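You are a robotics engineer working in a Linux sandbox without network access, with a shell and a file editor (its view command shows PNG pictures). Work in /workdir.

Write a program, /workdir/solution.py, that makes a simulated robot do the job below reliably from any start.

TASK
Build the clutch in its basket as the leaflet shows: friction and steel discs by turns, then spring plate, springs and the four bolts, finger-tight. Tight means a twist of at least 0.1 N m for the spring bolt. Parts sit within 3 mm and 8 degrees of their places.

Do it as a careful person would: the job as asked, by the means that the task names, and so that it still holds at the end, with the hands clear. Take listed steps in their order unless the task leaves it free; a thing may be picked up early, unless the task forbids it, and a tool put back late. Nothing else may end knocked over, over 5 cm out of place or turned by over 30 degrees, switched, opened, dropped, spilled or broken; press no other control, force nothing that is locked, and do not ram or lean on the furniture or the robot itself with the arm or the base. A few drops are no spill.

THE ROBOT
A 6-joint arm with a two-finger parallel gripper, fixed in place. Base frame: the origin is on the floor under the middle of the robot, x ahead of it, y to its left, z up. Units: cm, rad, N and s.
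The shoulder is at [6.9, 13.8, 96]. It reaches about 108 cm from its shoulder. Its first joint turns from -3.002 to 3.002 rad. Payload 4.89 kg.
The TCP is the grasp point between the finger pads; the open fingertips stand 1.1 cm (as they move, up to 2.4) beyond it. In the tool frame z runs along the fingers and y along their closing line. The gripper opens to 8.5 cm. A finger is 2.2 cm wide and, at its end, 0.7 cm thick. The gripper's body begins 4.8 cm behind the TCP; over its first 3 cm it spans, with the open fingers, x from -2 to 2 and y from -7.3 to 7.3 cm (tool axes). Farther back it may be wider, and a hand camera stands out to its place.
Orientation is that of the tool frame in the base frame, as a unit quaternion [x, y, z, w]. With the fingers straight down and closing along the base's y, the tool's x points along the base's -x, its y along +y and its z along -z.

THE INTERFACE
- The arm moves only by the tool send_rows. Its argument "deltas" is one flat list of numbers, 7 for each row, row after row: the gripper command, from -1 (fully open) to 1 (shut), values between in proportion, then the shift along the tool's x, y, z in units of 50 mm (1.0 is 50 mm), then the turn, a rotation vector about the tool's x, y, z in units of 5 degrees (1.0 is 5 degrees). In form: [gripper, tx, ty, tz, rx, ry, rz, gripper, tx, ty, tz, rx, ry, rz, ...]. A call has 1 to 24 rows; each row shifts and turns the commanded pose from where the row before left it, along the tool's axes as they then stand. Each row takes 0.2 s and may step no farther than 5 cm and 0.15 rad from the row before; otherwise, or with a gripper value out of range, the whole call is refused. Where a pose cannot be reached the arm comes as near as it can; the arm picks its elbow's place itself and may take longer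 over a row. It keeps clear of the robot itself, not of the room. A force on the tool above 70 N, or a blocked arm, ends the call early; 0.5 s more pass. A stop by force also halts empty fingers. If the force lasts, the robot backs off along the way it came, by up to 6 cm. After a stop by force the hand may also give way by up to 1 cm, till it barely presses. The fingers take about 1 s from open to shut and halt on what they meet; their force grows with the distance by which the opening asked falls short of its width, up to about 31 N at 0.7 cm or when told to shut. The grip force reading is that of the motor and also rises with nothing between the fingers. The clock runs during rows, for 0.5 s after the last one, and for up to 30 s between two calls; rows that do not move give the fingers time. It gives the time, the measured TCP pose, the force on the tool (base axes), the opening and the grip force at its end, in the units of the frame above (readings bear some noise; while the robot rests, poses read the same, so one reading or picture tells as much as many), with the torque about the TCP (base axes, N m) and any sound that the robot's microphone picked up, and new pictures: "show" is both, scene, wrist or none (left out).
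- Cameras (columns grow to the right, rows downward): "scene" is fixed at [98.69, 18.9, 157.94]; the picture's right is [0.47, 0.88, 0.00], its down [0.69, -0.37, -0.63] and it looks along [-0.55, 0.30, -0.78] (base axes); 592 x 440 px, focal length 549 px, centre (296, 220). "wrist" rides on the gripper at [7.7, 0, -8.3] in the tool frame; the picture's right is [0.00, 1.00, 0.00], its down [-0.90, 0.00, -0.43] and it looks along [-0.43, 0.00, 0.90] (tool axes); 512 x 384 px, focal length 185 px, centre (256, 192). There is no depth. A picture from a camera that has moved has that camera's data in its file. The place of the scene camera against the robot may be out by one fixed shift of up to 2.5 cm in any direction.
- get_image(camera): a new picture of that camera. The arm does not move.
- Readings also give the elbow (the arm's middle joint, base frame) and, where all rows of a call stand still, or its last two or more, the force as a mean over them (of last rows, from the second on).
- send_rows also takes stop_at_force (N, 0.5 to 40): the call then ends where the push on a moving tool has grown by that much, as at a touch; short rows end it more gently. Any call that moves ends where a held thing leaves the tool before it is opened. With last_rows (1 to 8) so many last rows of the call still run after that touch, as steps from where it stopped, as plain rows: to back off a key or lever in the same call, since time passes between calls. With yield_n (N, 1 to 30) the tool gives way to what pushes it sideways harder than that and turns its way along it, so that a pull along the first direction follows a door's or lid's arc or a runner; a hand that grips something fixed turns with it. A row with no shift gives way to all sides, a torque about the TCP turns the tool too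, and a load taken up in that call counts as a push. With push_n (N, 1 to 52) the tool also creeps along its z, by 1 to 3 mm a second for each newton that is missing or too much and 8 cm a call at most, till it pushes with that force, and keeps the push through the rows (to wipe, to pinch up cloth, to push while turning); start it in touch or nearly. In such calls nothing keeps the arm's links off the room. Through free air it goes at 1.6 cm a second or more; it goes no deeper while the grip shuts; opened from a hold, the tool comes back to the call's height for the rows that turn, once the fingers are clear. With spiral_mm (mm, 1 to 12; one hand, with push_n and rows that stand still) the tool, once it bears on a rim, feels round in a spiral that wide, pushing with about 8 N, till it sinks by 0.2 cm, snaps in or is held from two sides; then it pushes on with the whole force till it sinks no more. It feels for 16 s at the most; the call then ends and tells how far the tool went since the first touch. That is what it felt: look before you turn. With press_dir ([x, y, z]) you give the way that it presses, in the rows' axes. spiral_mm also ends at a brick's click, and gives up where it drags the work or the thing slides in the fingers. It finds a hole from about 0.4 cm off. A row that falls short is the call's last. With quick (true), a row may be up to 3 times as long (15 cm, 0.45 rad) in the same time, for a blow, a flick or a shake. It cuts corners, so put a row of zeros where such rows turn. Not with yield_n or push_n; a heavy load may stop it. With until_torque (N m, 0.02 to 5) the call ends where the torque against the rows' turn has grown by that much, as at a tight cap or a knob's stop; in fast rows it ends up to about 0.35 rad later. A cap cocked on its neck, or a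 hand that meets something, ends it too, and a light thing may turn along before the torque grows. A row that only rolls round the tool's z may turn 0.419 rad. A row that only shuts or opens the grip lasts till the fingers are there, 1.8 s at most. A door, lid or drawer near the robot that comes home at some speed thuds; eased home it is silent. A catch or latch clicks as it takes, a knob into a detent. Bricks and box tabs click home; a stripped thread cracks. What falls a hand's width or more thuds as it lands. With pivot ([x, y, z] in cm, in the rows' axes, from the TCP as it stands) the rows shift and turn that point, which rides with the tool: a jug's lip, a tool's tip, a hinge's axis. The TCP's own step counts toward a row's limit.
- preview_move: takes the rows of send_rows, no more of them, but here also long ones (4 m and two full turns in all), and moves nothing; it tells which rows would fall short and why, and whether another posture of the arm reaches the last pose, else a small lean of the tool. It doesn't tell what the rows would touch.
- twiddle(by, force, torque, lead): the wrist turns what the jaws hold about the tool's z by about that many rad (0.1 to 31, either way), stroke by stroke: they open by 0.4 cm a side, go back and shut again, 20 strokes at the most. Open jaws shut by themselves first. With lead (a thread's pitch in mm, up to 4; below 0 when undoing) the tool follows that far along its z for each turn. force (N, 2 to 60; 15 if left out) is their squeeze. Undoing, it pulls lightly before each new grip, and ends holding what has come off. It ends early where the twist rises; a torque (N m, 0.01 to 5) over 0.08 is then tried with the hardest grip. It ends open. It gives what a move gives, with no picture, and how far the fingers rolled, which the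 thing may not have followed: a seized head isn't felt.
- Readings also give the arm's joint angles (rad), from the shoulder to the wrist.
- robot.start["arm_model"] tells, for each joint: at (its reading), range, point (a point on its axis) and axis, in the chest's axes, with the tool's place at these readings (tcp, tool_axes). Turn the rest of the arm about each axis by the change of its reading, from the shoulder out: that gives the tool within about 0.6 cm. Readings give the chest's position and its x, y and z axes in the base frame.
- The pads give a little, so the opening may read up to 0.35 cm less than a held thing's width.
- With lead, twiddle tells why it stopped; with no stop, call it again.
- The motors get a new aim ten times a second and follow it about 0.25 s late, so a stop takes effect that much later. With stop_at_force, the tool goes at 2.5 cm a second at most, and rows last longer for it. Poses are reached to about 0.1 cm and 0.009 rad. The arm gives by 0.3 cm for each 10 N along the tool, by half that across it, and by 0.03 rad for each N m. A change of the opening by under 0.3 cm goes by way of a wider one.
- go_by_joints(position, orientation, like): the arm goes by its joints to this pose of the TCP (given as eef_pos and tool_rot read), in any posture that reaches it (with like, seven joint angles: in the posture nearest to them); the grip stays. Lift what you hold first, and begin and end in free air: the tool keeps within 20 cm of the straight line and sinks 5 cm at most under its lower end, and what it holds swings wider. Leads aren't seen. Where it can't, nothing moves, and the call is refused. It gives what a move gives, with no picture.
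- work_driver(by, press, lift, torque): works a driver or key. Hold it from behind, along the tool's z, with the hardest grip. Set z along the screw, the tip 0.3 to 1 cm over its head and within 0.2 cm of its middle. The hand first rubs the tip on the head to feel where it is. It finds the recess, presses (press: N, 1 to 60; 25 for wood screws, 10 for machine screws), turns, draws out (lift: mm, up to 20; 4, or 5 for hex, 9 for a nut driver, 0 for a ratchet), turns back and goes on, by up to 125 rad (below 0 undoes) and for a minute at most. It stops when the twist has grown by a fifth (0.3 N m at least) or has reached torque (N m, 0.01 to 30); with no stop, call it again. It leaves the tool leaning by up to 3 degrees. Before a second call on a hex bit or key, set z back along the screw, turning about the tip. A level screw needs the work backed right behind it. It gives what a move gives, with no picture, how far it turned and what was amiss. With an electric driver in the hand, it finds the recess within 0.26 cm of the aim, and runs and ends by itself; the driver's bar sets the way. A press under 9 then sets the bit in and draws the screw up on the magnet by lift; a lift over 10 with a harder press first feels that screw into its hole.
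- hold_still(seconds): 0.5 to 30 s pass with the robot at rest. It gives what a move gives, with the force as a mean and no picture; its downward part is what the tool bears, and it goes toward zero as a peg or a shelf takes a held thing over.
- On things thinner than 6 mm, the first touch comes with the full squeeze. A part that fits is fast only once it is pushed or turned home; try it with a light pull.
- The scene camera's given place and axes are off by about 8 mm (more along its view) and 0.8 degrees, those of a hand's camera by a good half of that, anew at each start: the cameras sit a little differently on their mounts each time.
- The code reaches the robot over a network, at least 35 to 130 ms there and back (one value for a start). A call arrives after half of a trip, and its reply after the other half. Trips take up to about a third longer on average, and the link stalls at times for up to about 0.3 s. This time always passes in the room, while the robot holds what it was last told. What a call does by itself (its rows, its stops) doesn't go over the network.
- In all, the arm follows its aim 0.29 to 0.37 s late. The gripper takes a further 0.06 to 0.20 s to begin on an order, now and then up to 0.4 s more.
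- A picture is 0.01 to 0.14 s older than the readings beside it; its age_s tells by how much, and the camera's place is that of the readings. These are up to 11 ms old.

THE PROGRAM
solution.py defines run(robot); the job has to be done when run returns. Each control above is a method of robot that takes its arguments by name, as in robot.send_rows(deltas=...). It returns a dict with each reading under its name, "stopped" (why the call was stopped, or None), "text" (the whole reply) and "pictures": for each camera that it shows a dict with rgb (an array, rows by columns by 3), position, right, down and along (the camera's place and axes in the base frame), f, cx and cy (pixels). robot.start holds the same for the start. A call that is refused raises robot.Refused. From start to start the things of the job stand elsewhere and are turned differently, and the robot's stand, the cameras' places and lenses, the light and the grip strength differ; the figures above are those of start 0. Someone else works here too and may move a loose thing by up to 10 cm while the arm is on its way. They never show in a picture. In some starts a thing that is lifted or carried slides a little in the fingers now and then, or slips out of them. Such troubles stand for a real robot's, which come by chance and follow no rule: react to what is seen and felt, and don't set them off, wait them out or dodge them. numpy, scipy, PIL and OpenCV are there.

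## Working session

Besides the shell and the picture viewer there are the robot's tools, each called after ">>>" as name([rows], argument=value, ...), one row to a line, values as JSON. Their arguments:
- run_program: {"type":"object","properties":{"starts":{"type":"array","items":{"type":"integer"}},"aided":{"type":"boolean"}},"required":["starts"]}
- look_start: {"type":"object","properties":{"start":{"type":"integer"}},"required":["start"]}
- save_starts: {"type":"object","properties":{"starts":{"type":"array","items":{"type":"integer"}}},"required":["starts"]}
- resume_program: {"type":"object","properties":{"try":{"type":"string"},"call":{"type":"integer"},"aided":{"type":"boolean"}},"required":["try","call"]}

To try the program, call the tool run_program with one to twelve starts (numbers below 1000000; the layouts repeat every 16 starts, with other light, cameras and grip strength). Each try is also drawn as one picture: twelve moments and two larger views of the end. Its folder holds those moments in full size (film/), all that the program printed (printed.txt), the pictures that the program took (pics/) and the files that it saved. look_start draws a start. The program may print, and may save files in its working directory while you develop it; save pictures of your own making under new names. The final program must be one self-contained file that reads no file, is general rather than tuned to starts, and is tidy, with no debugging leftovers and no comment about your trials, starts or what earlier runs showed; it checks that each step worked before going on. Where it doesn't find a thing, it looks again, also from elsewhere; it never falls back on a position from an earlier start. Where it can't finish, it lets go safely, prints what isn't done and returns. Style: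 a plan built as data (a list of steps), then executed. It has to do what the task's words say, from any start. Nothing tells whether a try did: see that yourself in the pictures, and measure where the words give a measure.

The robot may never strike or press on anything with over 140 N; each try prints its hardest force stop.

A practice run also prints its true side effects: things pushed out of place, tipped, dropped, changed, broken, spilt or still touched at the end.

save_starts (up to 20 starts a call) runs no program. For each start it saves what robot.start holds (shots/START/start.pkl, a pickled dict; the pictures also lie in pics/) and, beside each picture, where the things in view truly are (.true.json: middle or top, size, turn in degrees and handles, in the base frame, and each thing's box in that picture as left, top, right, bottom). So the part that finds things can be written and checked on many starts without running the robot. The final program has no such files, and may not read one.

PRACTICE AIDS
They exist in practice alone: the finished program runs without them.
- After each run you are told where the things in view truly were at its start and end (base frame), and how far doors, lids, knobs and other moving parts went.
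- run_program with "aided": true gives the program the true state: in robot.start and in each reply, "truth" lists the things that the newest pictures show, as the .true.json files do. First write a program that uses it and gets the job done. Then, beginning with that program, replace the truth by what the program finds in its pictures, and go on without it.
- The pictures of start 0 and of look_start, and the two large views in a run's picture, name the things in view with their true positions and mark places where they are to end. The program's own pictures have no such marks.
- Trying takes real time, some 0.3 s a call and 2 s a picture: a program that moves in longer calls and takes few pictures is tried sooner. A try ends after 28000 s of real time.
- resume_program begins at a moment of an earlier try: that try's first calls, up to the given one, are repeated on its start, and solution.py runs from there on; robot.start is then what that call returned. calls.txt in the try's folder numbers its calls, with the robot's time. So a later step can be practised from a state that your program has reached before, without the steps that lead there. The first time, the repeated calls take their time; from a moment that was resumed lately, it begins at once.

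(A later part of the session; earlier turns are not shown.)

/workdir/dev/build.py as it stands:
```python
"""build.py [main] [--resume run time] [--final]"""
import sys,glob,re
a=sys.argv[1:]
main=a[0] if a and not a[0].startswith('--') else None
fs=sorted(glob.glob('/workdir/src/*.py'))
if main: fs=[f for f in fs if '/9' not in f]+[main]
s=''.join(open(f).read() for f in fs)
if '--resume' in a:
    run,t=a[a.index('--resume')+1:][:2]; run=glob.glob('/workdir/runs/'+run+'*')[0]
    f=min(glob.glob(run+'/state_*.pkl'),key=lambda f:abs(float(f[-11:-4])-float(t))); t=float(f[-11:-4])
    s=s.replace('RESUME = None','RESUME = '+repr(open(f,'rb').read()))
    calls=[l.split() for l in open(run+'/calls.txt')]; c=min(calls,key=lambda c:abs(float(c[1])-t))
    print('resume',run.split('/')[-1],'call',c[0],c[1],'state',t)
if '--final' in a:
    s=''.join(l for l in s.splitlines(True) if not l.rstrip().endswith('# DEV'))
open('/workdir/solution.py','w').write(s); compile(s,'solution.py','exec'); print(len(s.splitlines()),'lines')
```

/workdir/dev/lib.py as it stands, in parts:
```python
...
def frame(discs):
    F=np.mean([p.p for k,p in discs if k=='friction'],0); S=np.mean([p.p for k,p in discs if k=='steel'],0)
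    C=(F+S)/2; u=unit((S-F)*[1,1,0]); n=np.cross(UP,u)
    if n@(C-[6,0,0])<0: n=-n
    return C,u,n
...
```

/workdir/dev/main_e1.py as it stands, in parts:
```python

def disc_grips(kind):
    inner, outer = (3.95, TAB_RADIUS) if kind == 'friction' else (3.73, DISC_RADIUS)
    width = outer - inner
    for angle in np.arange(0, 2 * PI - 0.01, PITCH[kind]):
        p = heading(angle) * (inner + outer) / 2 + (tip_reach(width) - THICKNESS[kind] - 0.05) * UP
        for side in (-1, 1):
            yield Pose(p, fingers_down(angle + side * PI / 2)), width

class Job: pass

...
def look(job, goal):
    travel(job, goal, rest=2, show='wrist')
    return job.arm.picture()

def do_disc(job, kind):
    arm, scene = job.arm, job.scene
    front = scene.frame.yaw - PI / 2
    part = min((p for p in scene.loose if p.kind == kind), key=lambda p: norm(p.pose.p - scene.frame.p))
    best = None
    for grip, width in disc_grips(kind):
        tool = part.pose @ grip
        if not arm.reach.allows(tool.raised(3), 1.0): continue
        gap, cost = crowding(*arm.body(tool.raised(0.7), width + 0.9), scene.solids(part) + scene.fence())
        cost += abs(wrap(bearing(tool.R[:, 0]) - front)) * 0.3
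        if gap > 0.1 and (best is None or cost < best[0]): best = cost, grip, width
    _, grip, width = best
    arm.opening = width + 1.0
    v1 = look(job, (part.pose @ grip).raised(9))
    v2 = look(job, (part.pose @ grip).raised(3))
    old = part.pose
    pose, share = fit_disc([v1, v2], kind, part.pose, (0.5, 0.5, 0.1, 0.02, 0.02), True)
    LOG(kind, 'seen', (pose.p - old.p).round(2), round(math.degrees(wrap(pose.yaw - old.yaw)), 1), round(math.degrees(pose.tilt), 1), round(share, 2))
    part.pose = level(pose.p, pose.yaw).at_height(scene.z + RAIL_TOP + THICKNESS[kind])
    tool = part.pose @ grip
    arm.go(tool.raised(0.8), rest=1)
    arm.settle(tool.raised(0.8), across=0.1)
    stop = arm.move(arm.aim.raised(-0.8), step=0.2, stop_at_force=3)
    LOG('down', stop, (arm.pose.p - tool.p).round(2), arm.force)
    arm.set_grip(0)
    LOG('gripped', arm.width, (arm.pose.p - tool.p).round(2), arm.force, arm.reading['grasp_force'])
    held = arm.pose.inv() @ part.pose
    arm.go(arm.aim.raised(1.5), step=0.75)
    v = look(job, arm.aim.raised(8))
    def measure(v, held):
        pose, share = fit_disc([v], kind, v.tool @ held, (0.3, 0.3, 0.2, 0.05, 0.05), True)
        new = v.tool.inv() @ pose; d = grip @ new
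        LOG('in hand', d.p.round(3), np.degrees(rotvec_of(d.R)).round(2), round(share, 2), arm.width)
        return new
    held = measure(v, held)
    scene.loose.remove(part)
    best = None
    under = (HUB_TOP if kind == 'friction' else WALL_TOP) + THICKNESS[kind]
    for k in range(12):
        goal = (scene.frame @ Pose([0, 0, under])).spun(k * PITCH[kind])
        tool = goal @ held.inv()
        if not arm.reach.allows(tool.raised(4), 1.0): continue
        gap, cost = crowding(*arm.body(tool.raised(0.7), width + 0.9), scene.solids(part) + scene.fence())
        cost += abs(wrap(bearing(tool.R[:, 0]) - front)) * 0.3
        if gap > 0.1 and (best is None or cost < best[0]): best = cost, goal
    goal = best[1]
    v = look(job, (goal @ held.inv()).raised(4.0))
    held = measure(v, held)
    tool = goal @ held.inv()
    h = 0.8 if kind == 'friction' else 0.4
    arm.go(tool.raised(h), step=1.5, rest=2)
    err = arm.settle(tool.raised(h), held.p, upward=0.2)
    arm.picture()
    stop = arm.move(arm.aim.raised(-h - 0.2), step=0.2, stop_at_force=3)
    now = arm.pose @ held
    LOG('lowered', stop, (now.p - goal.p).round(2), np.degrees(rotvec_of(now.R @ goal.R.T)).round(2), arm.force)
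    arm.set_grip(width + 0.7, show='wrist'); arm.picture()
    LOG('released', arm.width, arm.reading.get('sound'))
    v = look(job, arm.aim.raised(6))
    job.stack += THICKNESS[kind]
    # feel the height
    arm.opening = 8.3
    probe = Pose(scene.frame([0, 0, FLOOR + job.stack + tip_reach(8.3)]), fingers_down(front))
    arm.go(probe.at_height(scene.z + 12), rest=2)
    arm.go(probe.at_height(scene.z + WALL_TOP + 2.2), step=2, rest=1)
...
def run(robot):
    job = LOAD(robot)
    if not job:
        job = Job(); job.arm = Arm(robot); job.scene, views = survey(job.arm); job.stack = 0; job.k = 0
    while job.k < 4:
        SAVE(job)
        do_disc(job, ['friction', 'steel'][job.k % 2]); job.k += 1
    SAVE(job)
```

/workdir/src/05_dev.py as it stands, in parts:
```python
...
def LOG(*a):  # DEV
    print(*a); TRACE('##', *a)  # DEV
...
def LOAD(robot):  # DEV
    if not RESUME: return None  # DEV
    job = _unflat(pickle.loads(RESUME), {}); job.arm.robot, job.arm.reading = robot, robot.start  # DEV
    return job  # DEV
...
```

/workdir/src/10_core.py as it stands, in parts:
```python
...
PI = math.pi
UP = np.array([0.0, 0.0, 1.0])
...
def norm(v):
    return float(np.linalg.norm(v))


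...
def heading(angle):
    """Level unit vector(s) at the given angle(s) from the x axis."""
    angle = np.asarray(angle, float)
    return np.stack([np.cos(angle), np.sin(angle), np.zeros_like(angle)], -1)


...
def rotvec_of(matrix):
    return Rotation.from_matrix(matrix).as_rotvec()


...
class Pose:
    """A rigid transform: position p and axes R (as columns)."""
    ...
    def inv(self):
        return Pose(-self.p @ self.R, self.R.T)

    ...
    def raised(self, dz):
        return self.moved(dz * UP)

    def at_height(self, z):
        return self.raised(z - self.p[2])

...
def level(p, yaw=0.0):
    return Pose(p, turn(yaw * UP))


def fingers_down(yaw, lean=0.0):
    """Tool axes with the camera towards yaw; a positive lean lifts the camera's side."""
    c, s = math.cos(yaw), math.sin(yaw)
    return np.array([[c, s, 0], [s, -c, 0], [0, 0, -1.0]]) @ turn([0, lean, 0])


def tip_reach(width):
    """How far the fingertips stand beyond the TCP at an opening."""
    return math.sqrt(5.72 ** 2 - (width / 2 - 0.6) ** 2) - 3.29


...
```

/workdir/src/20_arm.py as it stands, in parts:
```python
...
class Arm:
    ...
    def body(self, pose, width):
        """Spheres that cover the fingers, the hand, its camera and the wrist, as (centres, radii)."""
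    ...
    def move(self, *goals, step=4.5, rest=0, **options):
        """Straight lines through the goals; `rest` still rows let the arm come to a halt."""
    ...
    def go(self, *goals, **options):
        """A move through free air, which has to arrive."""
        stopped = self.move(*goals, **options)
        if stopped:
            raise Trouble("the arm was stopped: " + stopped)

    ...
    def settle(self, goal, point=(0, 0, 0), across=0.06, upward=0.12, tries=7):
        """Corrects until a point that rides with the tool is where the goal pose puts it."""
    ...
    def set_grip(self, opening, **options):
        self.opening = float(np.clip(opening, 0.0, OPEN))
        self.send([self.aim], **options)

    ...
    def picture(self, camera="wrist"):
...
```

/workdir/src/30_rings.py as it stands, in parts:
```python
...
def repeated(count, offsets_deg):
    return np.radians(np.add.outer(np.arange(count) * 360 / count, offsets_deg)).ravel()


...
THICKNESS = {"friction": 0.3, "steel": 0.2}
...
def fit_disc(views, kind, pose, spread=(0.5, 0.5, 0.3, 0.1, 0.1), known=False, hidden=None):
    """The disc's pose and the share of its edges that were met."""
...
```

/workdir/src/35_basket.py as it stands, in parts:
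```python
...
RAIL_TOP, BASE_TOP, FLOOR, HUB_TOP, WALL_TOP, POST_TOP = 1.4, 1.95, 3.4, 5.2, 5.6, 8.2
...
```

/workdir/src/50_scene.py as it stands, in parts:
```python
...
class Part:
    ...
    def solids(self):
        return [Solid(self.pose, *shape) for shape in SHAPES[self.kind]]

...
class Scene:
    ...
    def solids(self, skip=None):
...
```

View /workdir/m0.png

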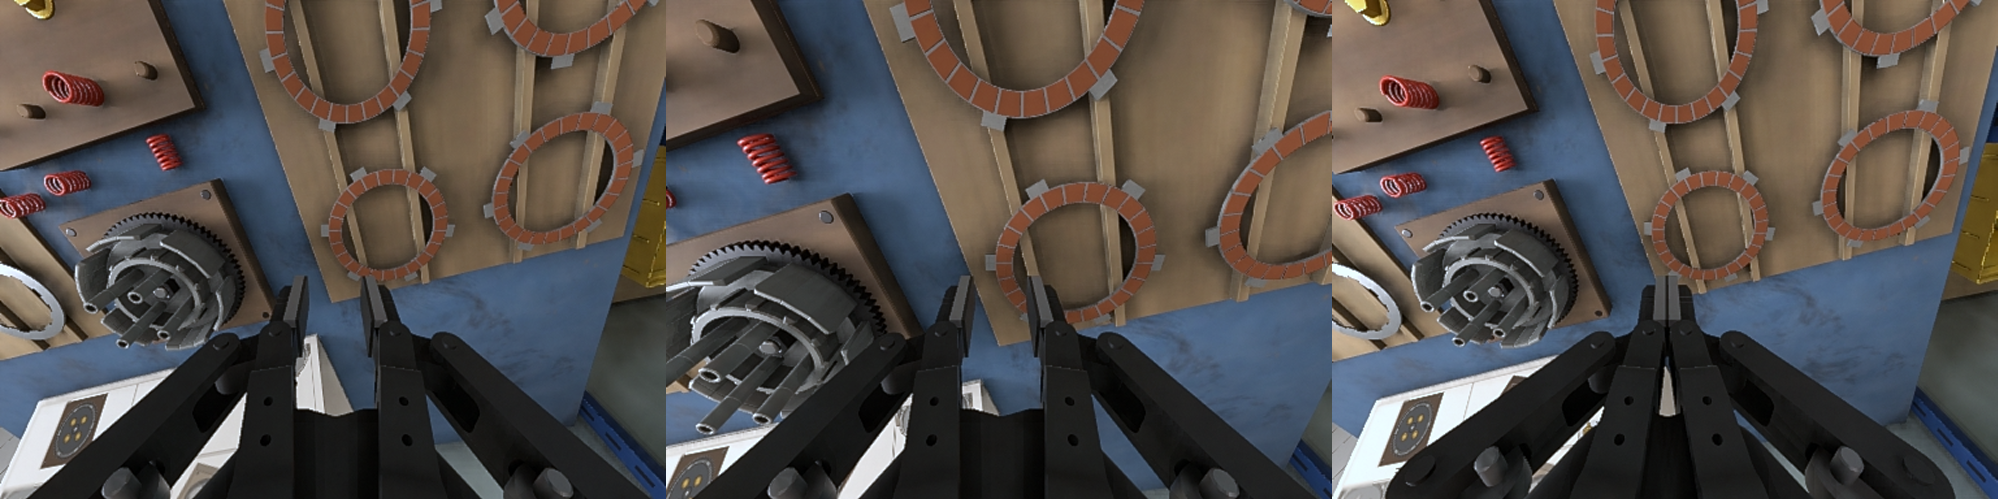

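```bash
cd /workdir && python3 - <<'E'
s=open('dev/main_e1.py').read()
s=s[:s.index('def do_disc')]+'''
def trial(job, part, depth, squeeze):
    arm, scene = job.arm, job.scene; kind = part.kind
    n = scene.frame.R[:, 1]
    grip, width = min(disc_grips(kind), key=lambda g: ((part.pose @ g[0]).p - part.pose.p) @ n + 0.1 * (part.pose @ g[0]).R[0, 0])
    grip = grip.raised(0.05 - depth)
    arm.opening = width + 0.9
    v2 = look(job, (part.pose @ grip).raised(3))
    pose, share = fit_disc([v2], kind, part.pose, (0.5, 0.5, 0.1, 0.02, 0.02), True)
    part.pose = level(pose.p, pose.yaw).at_height(scene.z + RAIL_TOP + THICKNESS[kind])
    tool = part.pose @ grip
    arm.go(tool.raised(0.8), rest=1)
    stop = arm.move(tool, step=0.3, stop_at_force=3)
    arm.settle(tool, across=0.12, upward=0.05)
    z = arm.pose.p[2] - tool.p[2]
    arm.set_grip(max(0, width - squeeze))
    w = arm.width; f = arm.reading['grasp_force']
    arm.move(arm.aim.raised(2), step=1, rest=2, show='wrist'); v = arm.picture()
    held = grip.inv()
    pose, share = fit_disc([v], kind, v.tool @ held, (0.3, 0.3, 0.2, 0.05, 0.05), True)
    d = grip @ v.tool.inv() @ pose
    LOG(kind, 'depth', round(depth - z, 2), 'squeeze', squeeze, stop, 'w', w, arm.width, 'f', f, d.p.round(2), np.degrees(rotvec_of(d.R)).round(1), round(share, 2))
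    if arm.width > 1:
        arm.move(tool.raised(0.05), step=0.6, stop_at_force=3)
    arm.set_grip(width + 0.9)
    arm.go(arm.aim.raised(3))

def run(robot):
    job = LOAD(robot); scene = job.scene
    F = min(scene.loose, key=lambda p: norm(p.pose.p - [8.3, 48.8, 75.5])); S = min(scene.loose, key=lambda p: norm(p.pose.p - [62.6, 47.2, 75.5]))
    for part in (F, S):
        for depth, squeeze in [(0.4, 9), (0.2, 9), (0.2, 0.35), (0.0, 0.25), (0.0, 0.35), (0.0, 0.5), (0.1, 9)]:
            trial(job, part, depth, squeeze)
'''
open('dev/main_e2.py','w').write(s)
E
python3 dev/build.py dev/main_e2.py --resume 009 20
```

```text
resume 009_start15 call 8 24.5 state 24.5
1220 lines
```

>>> resume_program(try="009_start15", call=8)

```text
start 15: the program ran to its end; ended at 190 s after 123 calls; force stops 0; side effects: none; picture: runs/010_start15/film.png
truly, at the start (base frame, cm): friction disc middle [22.7, 49.1, 75.5], turned 1.0 degrees; toothed steel disc middle [62.6, 47.2, 75.5], turned 8.0 degrees; friction disc middle [8.3, 48.8, 75.5], turned 23.0 degrees; toothed steel disc middle [77.0, 47.5, 75.5], turned 22.0 degrees; friction disc middle [22.4, 63.5, 75.5], turned 45.0 degrees; toothed steel disc middle [62.3, 61.6, 75.5], turned 36.0 degrees; friction disc middle [8.0, 63.2, 75.5], turned 67.0 degrees; spring plate middle [79.6, 58.6, 76.4], turned 148.0 degrees; clutch spring middle [38.6, 52.5, 74.8], turned 1.0 degrees; clutch spring middle [40.7, 47.9, 77.1], turned 0.0 degrees; clutch spring middle [47.5, 52.6, 75.2], turned -150.0 degrees; clutch spring middle [52.9, 53.2, 75.2], turned -153.0 degrees; spring bolt middle [36.1, 42.9, 75.8], turned 0.0 degrees; spring bolt middle [40.7, 42.9, 75.8], turned 0.0 degrees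; spring bolt middle [34.9, 37.9, 75.1], turned -111.0 degrees; spring bolt middle [49.9, 42.9, 75.8], turned 0.0 degrees
truly, at the end (base frame, cm): friction disc middle [22.7, 49.1, 75.5], turned 1.0 degrees; toothed steel disc middle [62.6, 46.3, 75.5], turned 9.0 degrees; friction disc middle [8.2, 49.9, 75.5], turned 23.0 degrees; toothed steel disc middle [77.0, 47.5, 75.5], turned 22.0 degrees; friction disc middle [22.4, 63.5, 75.5], turned 45.0 degrees; toothed steel disc middle [62.3, 61.6, 75.5], turned 36.0 degrees; friction disc middle [8.0, 63.2, 75.5], turned 67.0 degrees; spring plate middle [79.6, 58.6, 76.4], turned 148.0 degrees; clutch spring middle [38.6, 52.5, 74.8], turned 1.0 degrees; clutch spring middle [47.5, 52.6, 75.2], turned -150.0 degrees; clutch spring middle [52.9, 53.2, 75.2], turned -153.0 degrees; spring bolt middle [49.9, 42.9, 75.8], turned 0.0 degrees; disc board middle [69.7, 54.5, 74.7], turned 1.0 degrees; bolt holder middle [43.0, 45.5, 75.4], turned 0.0 degrees; clutch leaflet middle [53.1, 85.8, 87.3], turned 3.0 degrees
friction depth 0.44 squeeze 9 None w 1.93 1.93 f 21.0 [-0.05  0.15  0.06] [-0.3 -0.5 -0.3] 0.89
friction depth 0.16 squeeze 9 None w 1.97 1.97 f 21.2 [ 0.01  0.12 -0.  ] [ 0.1 -0.5  0. ] 0.95
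friction depth 0.18 squeeze 0.35 None w 1.93 1.93 f 7.7 [-0.01  0.16 -0.03] [-0.1 -0.   0. ] 0.95
friction depth 0.04 squeeze 0.25 None w 1.95 1.95 f 5.2 [-0.03  0.16  0.05] [-0.1  0.  -0.4] 0.92
friction depth 0.03 squeeze 0.35 None w 1.98 1.98 f 7.9 [0.03 0.15 0.03] [ 0.1 -0.2  0.1] 0.92
friction depth -0.02 squeeze 0.5 None w 1.96 1.96 f 12.1 [-0.04  0.17  0.01] [-0.1 -0.2 -0.2] 0.92
friction depth 0.12 squeeze 9 None w 1.96 1.96 f 20.7 [-0.02  0.14  0.05] [ 0.  -0.  -0.1] 0.9
steel depth 0.35 squeeze 9 None w 1.4 1.4 f 20.9 [ 0.03  0.04 -0.01] [ 0.4  0.3 -0.7] 0.95
steel depth 0.18 squeeze 9 None w 1.4 1.4 f 20.6 [0.01 0.03 0.02] [ 0.3  0.3 -1.1] 0.95
steel depth 0.19 squeeze 0.35 None w 1.42 1.42 f 8.6 [0.01 0.03 0.  ] [ 0.4  0.6 -0.2] 0.83
steel depth 0.04 squeeze 0.25 None w 1.39 1.39 f 6.3 [0.01 0.04 0.04] [ 0.3  0.2 -1.9] 0.93
steel depth 0.02 squeeze 0.35 None w 1.38 1.38 f 7.6 [-0.03  0.04  0.05] [ 0.5  0.2 -1.6] 0.95
steel depth -0.05 squeeze 0.5 None w 0.97 0.94 f 0.6 [ 0.1   0.04 -1.06] [10.4  3.3 -7.4] 0.47
steel depth 0.08 squeeze 9 None w 1.4 1.4 f 20.8 [-0.01  0.07  0.02] [ 0.5  0.4 -1.7] 0.93
```

```bash
cd /workdir && python3 - <<'E'
s=open('dev/main_e1.py').read()
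a=s.index('def disc_grips'); b=s.index('class Job')
s=s[:a]+'''def disc_grips(kind, depth=0.3):
    if kind == 'steel': options = [(a, 4.5, 1.42) for a in repeated(12, [0])]
    else: options = [(a, 5.1, 1.96) for a in repeated(6, [0])] + [(a, 4.62, 1.2) for a in repeated(6, [22, 30, 38])]
    for angle, radius, width in options:
        p = heading(angle) * radius + (tip_reach(width) - THICKNESS[kind] - depth) * UP
        for side in (-1, 1):
            yield Pose(p, fingers_down(angle + side * PI / 2)), width

'''+s[b:]
s=s.replace("arm.body(tool.raised(0.7), width + 0.9), scene.solids(part)","arm.body(tool, width + 0.9), scene.solids(part)",1)
s=s.replace("arm.set_grip(0)","arm.set_grip(width - 0.5)")
s=s.replace("under = (HUB_TOP if kind == 'friction' else WALL_TOP) + THICKNESS[kind]","under = (HUB_TOP if width > 1.8 else WALL_TOP) + THICKNESS[kind] + 0.3")
s=s.replace("h = 0.8 if kind == 'friction' else 0.4","h = 0.6 if width > 1.8 else 0.3")
s=s.replace("job.k < 4","job.k < 7")
s=s.replace("    _, grip, width = best\n","    _, grip, width = best; LOG('grip', width, grip.p.round(2))\n")
s=s.replace("arm.set_grip(width + 0.7, show='wrist'); arm.picture()","arm.set_grip(width + 0.6, show='wrist'); arm.picture()")
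open('dev/main_e1.py','w').write(s)
E
python3 dev/build.py dev/main_e1.py --resume 009 20
```

```text
resume 009_start15 call 8 24.5 state 24.5
1265 lines
```

>>> resume_program(try="009_start15", call=8)

```text
start 15: the program crashed; ended at 37 s after 8 calls; force stops 0; side effects: cl friction2 is still touched; picture: runs/011_start15/film.png
truly, at the start (base frame, cm): friction disc middle [22.7, 49.1, 75.5], turned 1.0 degrees; toothed steel disc middle [62.6, 47.2, 75.5], turned 8.0 degrees; friction disc middle [8.3, 48.8, 75.5], turned 23.0 degrees; toothed steel disc middle [77.0, 47.5, 75.5], turned 22.0 degrees; friction disc middle [22.4, 63.5, 75.5], turned 45.0 degrees; toothed steel disc middle [62.3, 61.6, 75.5], turned 36.0 degrees; friction disc middle [8.0, 63.2, 75.5], turned 67.0 degrees; spring plate middle [79.6, 58.6, 76.4], turned 148.0 degrees; clutch spring middle [38.6, 52.5, 74.8], turned 1.0 degrees; clutch spring middle [40.7, 47.9, 77.1], turned 0.0 degrees; clutch spring middle [47.5, 52.6, 75.2], turned -150.0 degrees; clutch spring middle [52.9, 53.2, 75.2], turned -153.0 degrees; spring bolt middle [36.1, 42.9, 75.8], turned 0.0 degrees; spring bolt middle [40.7, 42.9, 75.8], turned 0.0 degrees; spring bolt middle [34.9, 37.9, 75.1], turned -111.0 degrees; spring bolt middle [49.9, 42.9, 75.8], turned 0.0 degrees
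truly, at the end (base frame, cm): friction disc middle [22.7, 49.1, 75.5], turned 1.0 degrees; toothed steel disc middle [62.6, 47.2, 75.5], turned 8.0 degrees; friction disc middle [8.3, 48.8, 75.5], turned 23.0 degrees; toothed steel disc middle [77.0, 47.5, 75.5], turned 22.0 degrees; friction disc middle [22.5, 63.5, 85.0], turned 44.0 degrees; toothed steel disc middle [62.3, 61.6, 75.5], turned 36.0 degrees; friction disc middle [8.0, 63.2, 75.5], turned 67.0 degrees; spring plate middle [79.6, 58.6, 76.4], turned 148.0 degrees; clutch spring middle [38.6, 52.5, 74.8], turned 1.0 degrees; clutch spring middle [40.7, 47.9, 77.1], turned 0.0 degrees; clutch spring middle [47.5, 52.6, 75.2], turned -150.0 degrees; clutch spring middle [52.9, 53.2, 75.2], turned -153.0 degrees; spring bolt middle [36.1, 42.9, 75.8], turned 0.0 degrees; spring bolt middle [40.7, 42.9, 75.8], turned 0.0 degrees; spring bolt middle [34.9, 37.9, 75.1], turned -111.0 degrees; spring bolt middle [49.9, 42.9, 75.8], turned 0.0 degrees
grip 1.2 [-0.64  4.58  1.83]
friction seen [-0.01  0.09  0.07] 0.2 1.3 0.94
down None [-0.04 -0.02  0.02] [-0.9  0.   0.5]
gripped 1.28 [-0.04 -0.01  0.02] [ 0.4 -1.  -0.6] 15.1
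in hand [-0.069  0.15  -0.015] [-0.27  0.   -1.31] 0.88 1.28
Traceback (most recent call last):
  File "solution.py", line 1264, in run
    do_disc(job, ['friction', 'steel'][job.k % 2]); job.k += 1
    ~~~~~~~^^^^^^^^^^^^^^^^^^^^^^^^^^^^^^^^^^^^^^^
  File "solution.py", line 1233, in do_disc
    goal = best[1]
           ~~~~^^^
TypeError: 'NoneType' object is not subscriptable
```

```bash
cd /workdir; grep -c picture runs/011*/trace.txt; grep settled runs/011*/trace.txt | tr '\n' ' '
```

```text
3
settled 1 [0.005 0.003 0.011] 
```

```bash
cd /workdir && ls -la . src dev runs | head -100 && wc -l src/*.py dev/*.py
```

```text
.:
total 8084
drwxr-xr-x  8 agent agent    4096 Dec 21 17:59 .
drwxr-xr-x 22 root  root     4096 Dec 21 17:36 ..
drwxr-xr-x  2 agent agent    4096 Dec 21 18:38 dev
-rw-r--r--  1 agent agent 1440424 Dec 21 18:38 m0.png
-rw-r--r--  1 agent agent 2167094 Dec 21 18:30 m1.png
-rw-r--r--  1 agent agent 3003941 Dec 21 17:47 m2.png
-rw-r--r--  1 agent agent 1552677 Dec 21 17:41 m3.png
drwxr-xr-x  2 agent agent    4096 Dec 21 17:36 pics
drwxr-xr-x 22 agent agent    4096 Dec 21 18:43 runs
drwxr-xr-x 18 agent agent    4096 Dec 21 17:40 shots
-rw-r--r--  1 agent agent   67407 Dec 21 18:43 solution.py
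drwxr-xr-x  2 agent agent    4096 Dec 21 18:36 src
drwxr-xr-x  3 agent agent    4096 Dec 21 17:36 start0

dev:
total 144
drwxr-xr-x 2 agent agent  4096 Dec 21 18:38 .
drwxr-xr-x 8 agent agent  4096 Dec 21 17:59 ..
-rw-r--r-- 1 agent agent  3427 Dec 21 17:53 ba.py
-rw-r--r-- 1 agent agent  1992 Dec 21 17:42 base.py
-rw-r--r-- 1 agent agent  2066 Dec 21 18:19 baskets.pkl
-rw-r--r-- 1 agent agent   930 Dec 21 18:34 build.py
-rw-r--r-- 1 agent agent   208 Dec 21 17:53 cal0.npy
-rw-r--r-- 1 agent agent 16396 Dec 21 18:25 cals.pkl
-rw-r--r-- 1 agent agent  7874 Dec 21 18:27 flat.pkl
-rw-r--r-- 1 agent agent   559 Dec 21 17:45 geo.py
-rw-r--r-- 1 agent agent  2581 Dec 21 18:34 lib.py
-rw-r--r-- 1 agent agent  4698 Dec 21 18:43 main_e1.py
-rw-r--r-- 1 agent agent  2352 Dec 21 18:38 main_e2.py
-rw-r--r-- 1 agent agent   857 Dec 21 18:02 main_survey.py
-rw-r--r-- 1 agent agent   677 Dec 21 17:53 meas.py
-rw-r--r-- 1 agent agent  1787 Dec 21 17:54 meas2.py
-rw-r--r-- 1 agent agent   908 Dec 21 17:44 mont.py
-rw-r--r-- 1 agent agent   242 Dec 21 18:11 t_b0.py
-rw-r--r-- 1 agent agent   937 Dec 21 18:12 t_b1.py
-rw-r--r-- 1 agent agent  1845 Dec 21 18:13 t_b2.py
-rw-r--r-- 1 agent agent   841 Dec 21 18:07 t_cal.py
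-rw-r--r-- 1 agent agent   718 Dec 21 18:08 t_cal2.py
-rw-r--r-- 1 agent agent  1376 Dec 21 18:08 t_cal3.py
-rw-r--r-- 1 agent agent  1215 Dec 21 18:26 t_f.py
-rw-r--r-- 1 agent agent   521 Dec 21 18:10 t_fing.py
-rw-r--r-- 1 agent agent   350 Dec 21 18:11 t_list.py
-rw-r--r-- 1 agent agent  1020 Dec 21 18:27 t_s.py
-rw-r--r-- 1 agent agent  1631 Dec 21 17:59 t_scene.py
-rw-r--r-- 1 agent agent   763 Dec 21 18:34 t_x.py
-rw-r--r-- 1 agent agent   232 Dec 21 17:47 topng.py

runs:
total 88
drwxr-xr-x 22 agent agent 4096 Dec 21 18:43 .
drwxr-xr-x  8 agent agent 4096 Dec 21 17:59 ..
drwxr-xr-x  3 agent agent 4096 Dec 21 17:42 002_start5
drwxr-xr-x  4 agent agent 4096 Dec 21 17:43 003_start0
drwxr-xr-x  4 agent agent 4096 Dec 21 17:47 004_start0
drwxr-xr-x  4 agent agent 4096 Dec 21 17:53 005_start0
drwxr-xr-x  4 agent agent 4096 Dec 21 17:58 006_start0
drwxr-xr-x  4 agent agent 4096 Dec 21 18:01 007_start12
drwxr-xr-x  4 agent agent 4096 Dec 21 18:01 007_start14
drwxr-xr-x  4 agent agent 4096 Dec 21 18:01 007_start5
drwxr-xr-x  4 agent agent 4096 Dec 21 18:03 008_start17
drwxr-xr-x  4 agent agent 4096 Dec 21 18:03 008_start18
drwxr-xr-x  4 agent agent 4096 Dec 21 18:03 008_start19
drwxr-xr-x  4 agent agent 4096 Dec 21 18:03 008_start20
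drwxr-xr-x  4 agent agent 4096 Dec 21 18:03 008_start23
drwxr-xr-x  4 agent agent 4096 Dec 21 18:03 008_start24
drwxr-xr-x  4 agent agent 4096 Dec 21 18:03 008_start26
drwxr-xr-x  4 agent agent 4096 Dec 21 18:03 008_start27
drwxr-xr-x  4 agent agent 4096 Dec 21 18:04 008_start31
drwxr-xr-x  4 agent agent 4096 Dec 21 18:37 009_start15
drwxr-xr-x  4 agent agent 4096 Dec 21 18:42 010_start15
drwxr-xr-x  4 agent agent 4096 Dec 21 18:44 011_start15

src:
total 80
drwxr-xr-x 2 agent agent  4096 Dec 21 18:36 .
drwxr-xr-x 8 agent agent  4096 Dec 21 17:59 ..
-rw-r--r-- 1 agent agent  1944 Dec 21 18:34 05_dev.py
-rw-r--r-- 1 agent agent  5824 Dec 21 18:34 10_core.py
-rw-r--r-- 1 agent agent  2397 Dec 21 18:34 15_hand.py
-rw-r--r-- 1 agent agent  8746 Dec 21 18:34 20_arm.py
-rw-r--r-- 1 agent agent 12590 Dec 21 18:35 30_rings.py
-rw-r--r-- 1 agent agent  2874 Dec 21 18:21 35_basket.py
-rw-r--r-- 1 agent agent  8032 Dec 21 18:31 40_small.py
-rw-r--r-- 1 agent agent  3361 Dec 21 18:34 45_flat.py
-rw-r--r-- 1 agent agent  5143 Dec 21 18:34 50_scene.py
-rw-r--r-- 1 agent agent  3284 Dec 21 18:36 60_survey.py
   31 src/05_dev.py
  187 src/10_core.py
   49 src/15_hand.py
  192 src/20_arm.py
  258 src/30_rings.py
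   53 src/35_basket.py
  169 src/40_small.py
   64 src/45_flat.py
  103 src/50_scene.py
   63 src/60_survey.py
   56 dev/ba.py
   51 dev/base.py
   16 dev/build.py
   13 dev/geo.py
   48 dev/lib.py
   96 dev/main_e1.py
   51 dev/main_e2.py
   15 dev/main_survey.py
   14 dev/meas.py
   31 dev/meas2.py
   19 dev/mont.py
    7 dev/t_b0.py
   13 dev/t_b1.py
   29 dev/t_b2.py
   15 dev/t_cal.py
   15 dev/t_cal2.py
   21 dev/t_cal3.py
   20 dev/t_f.py
   11 dev/t_fing.py
    7 dev/t_list.py
   16 dev/t_s.py
   30 dev/t_scene.py
   10 dev/t_x.py
    5 dev/topng.py
 1778 total
```

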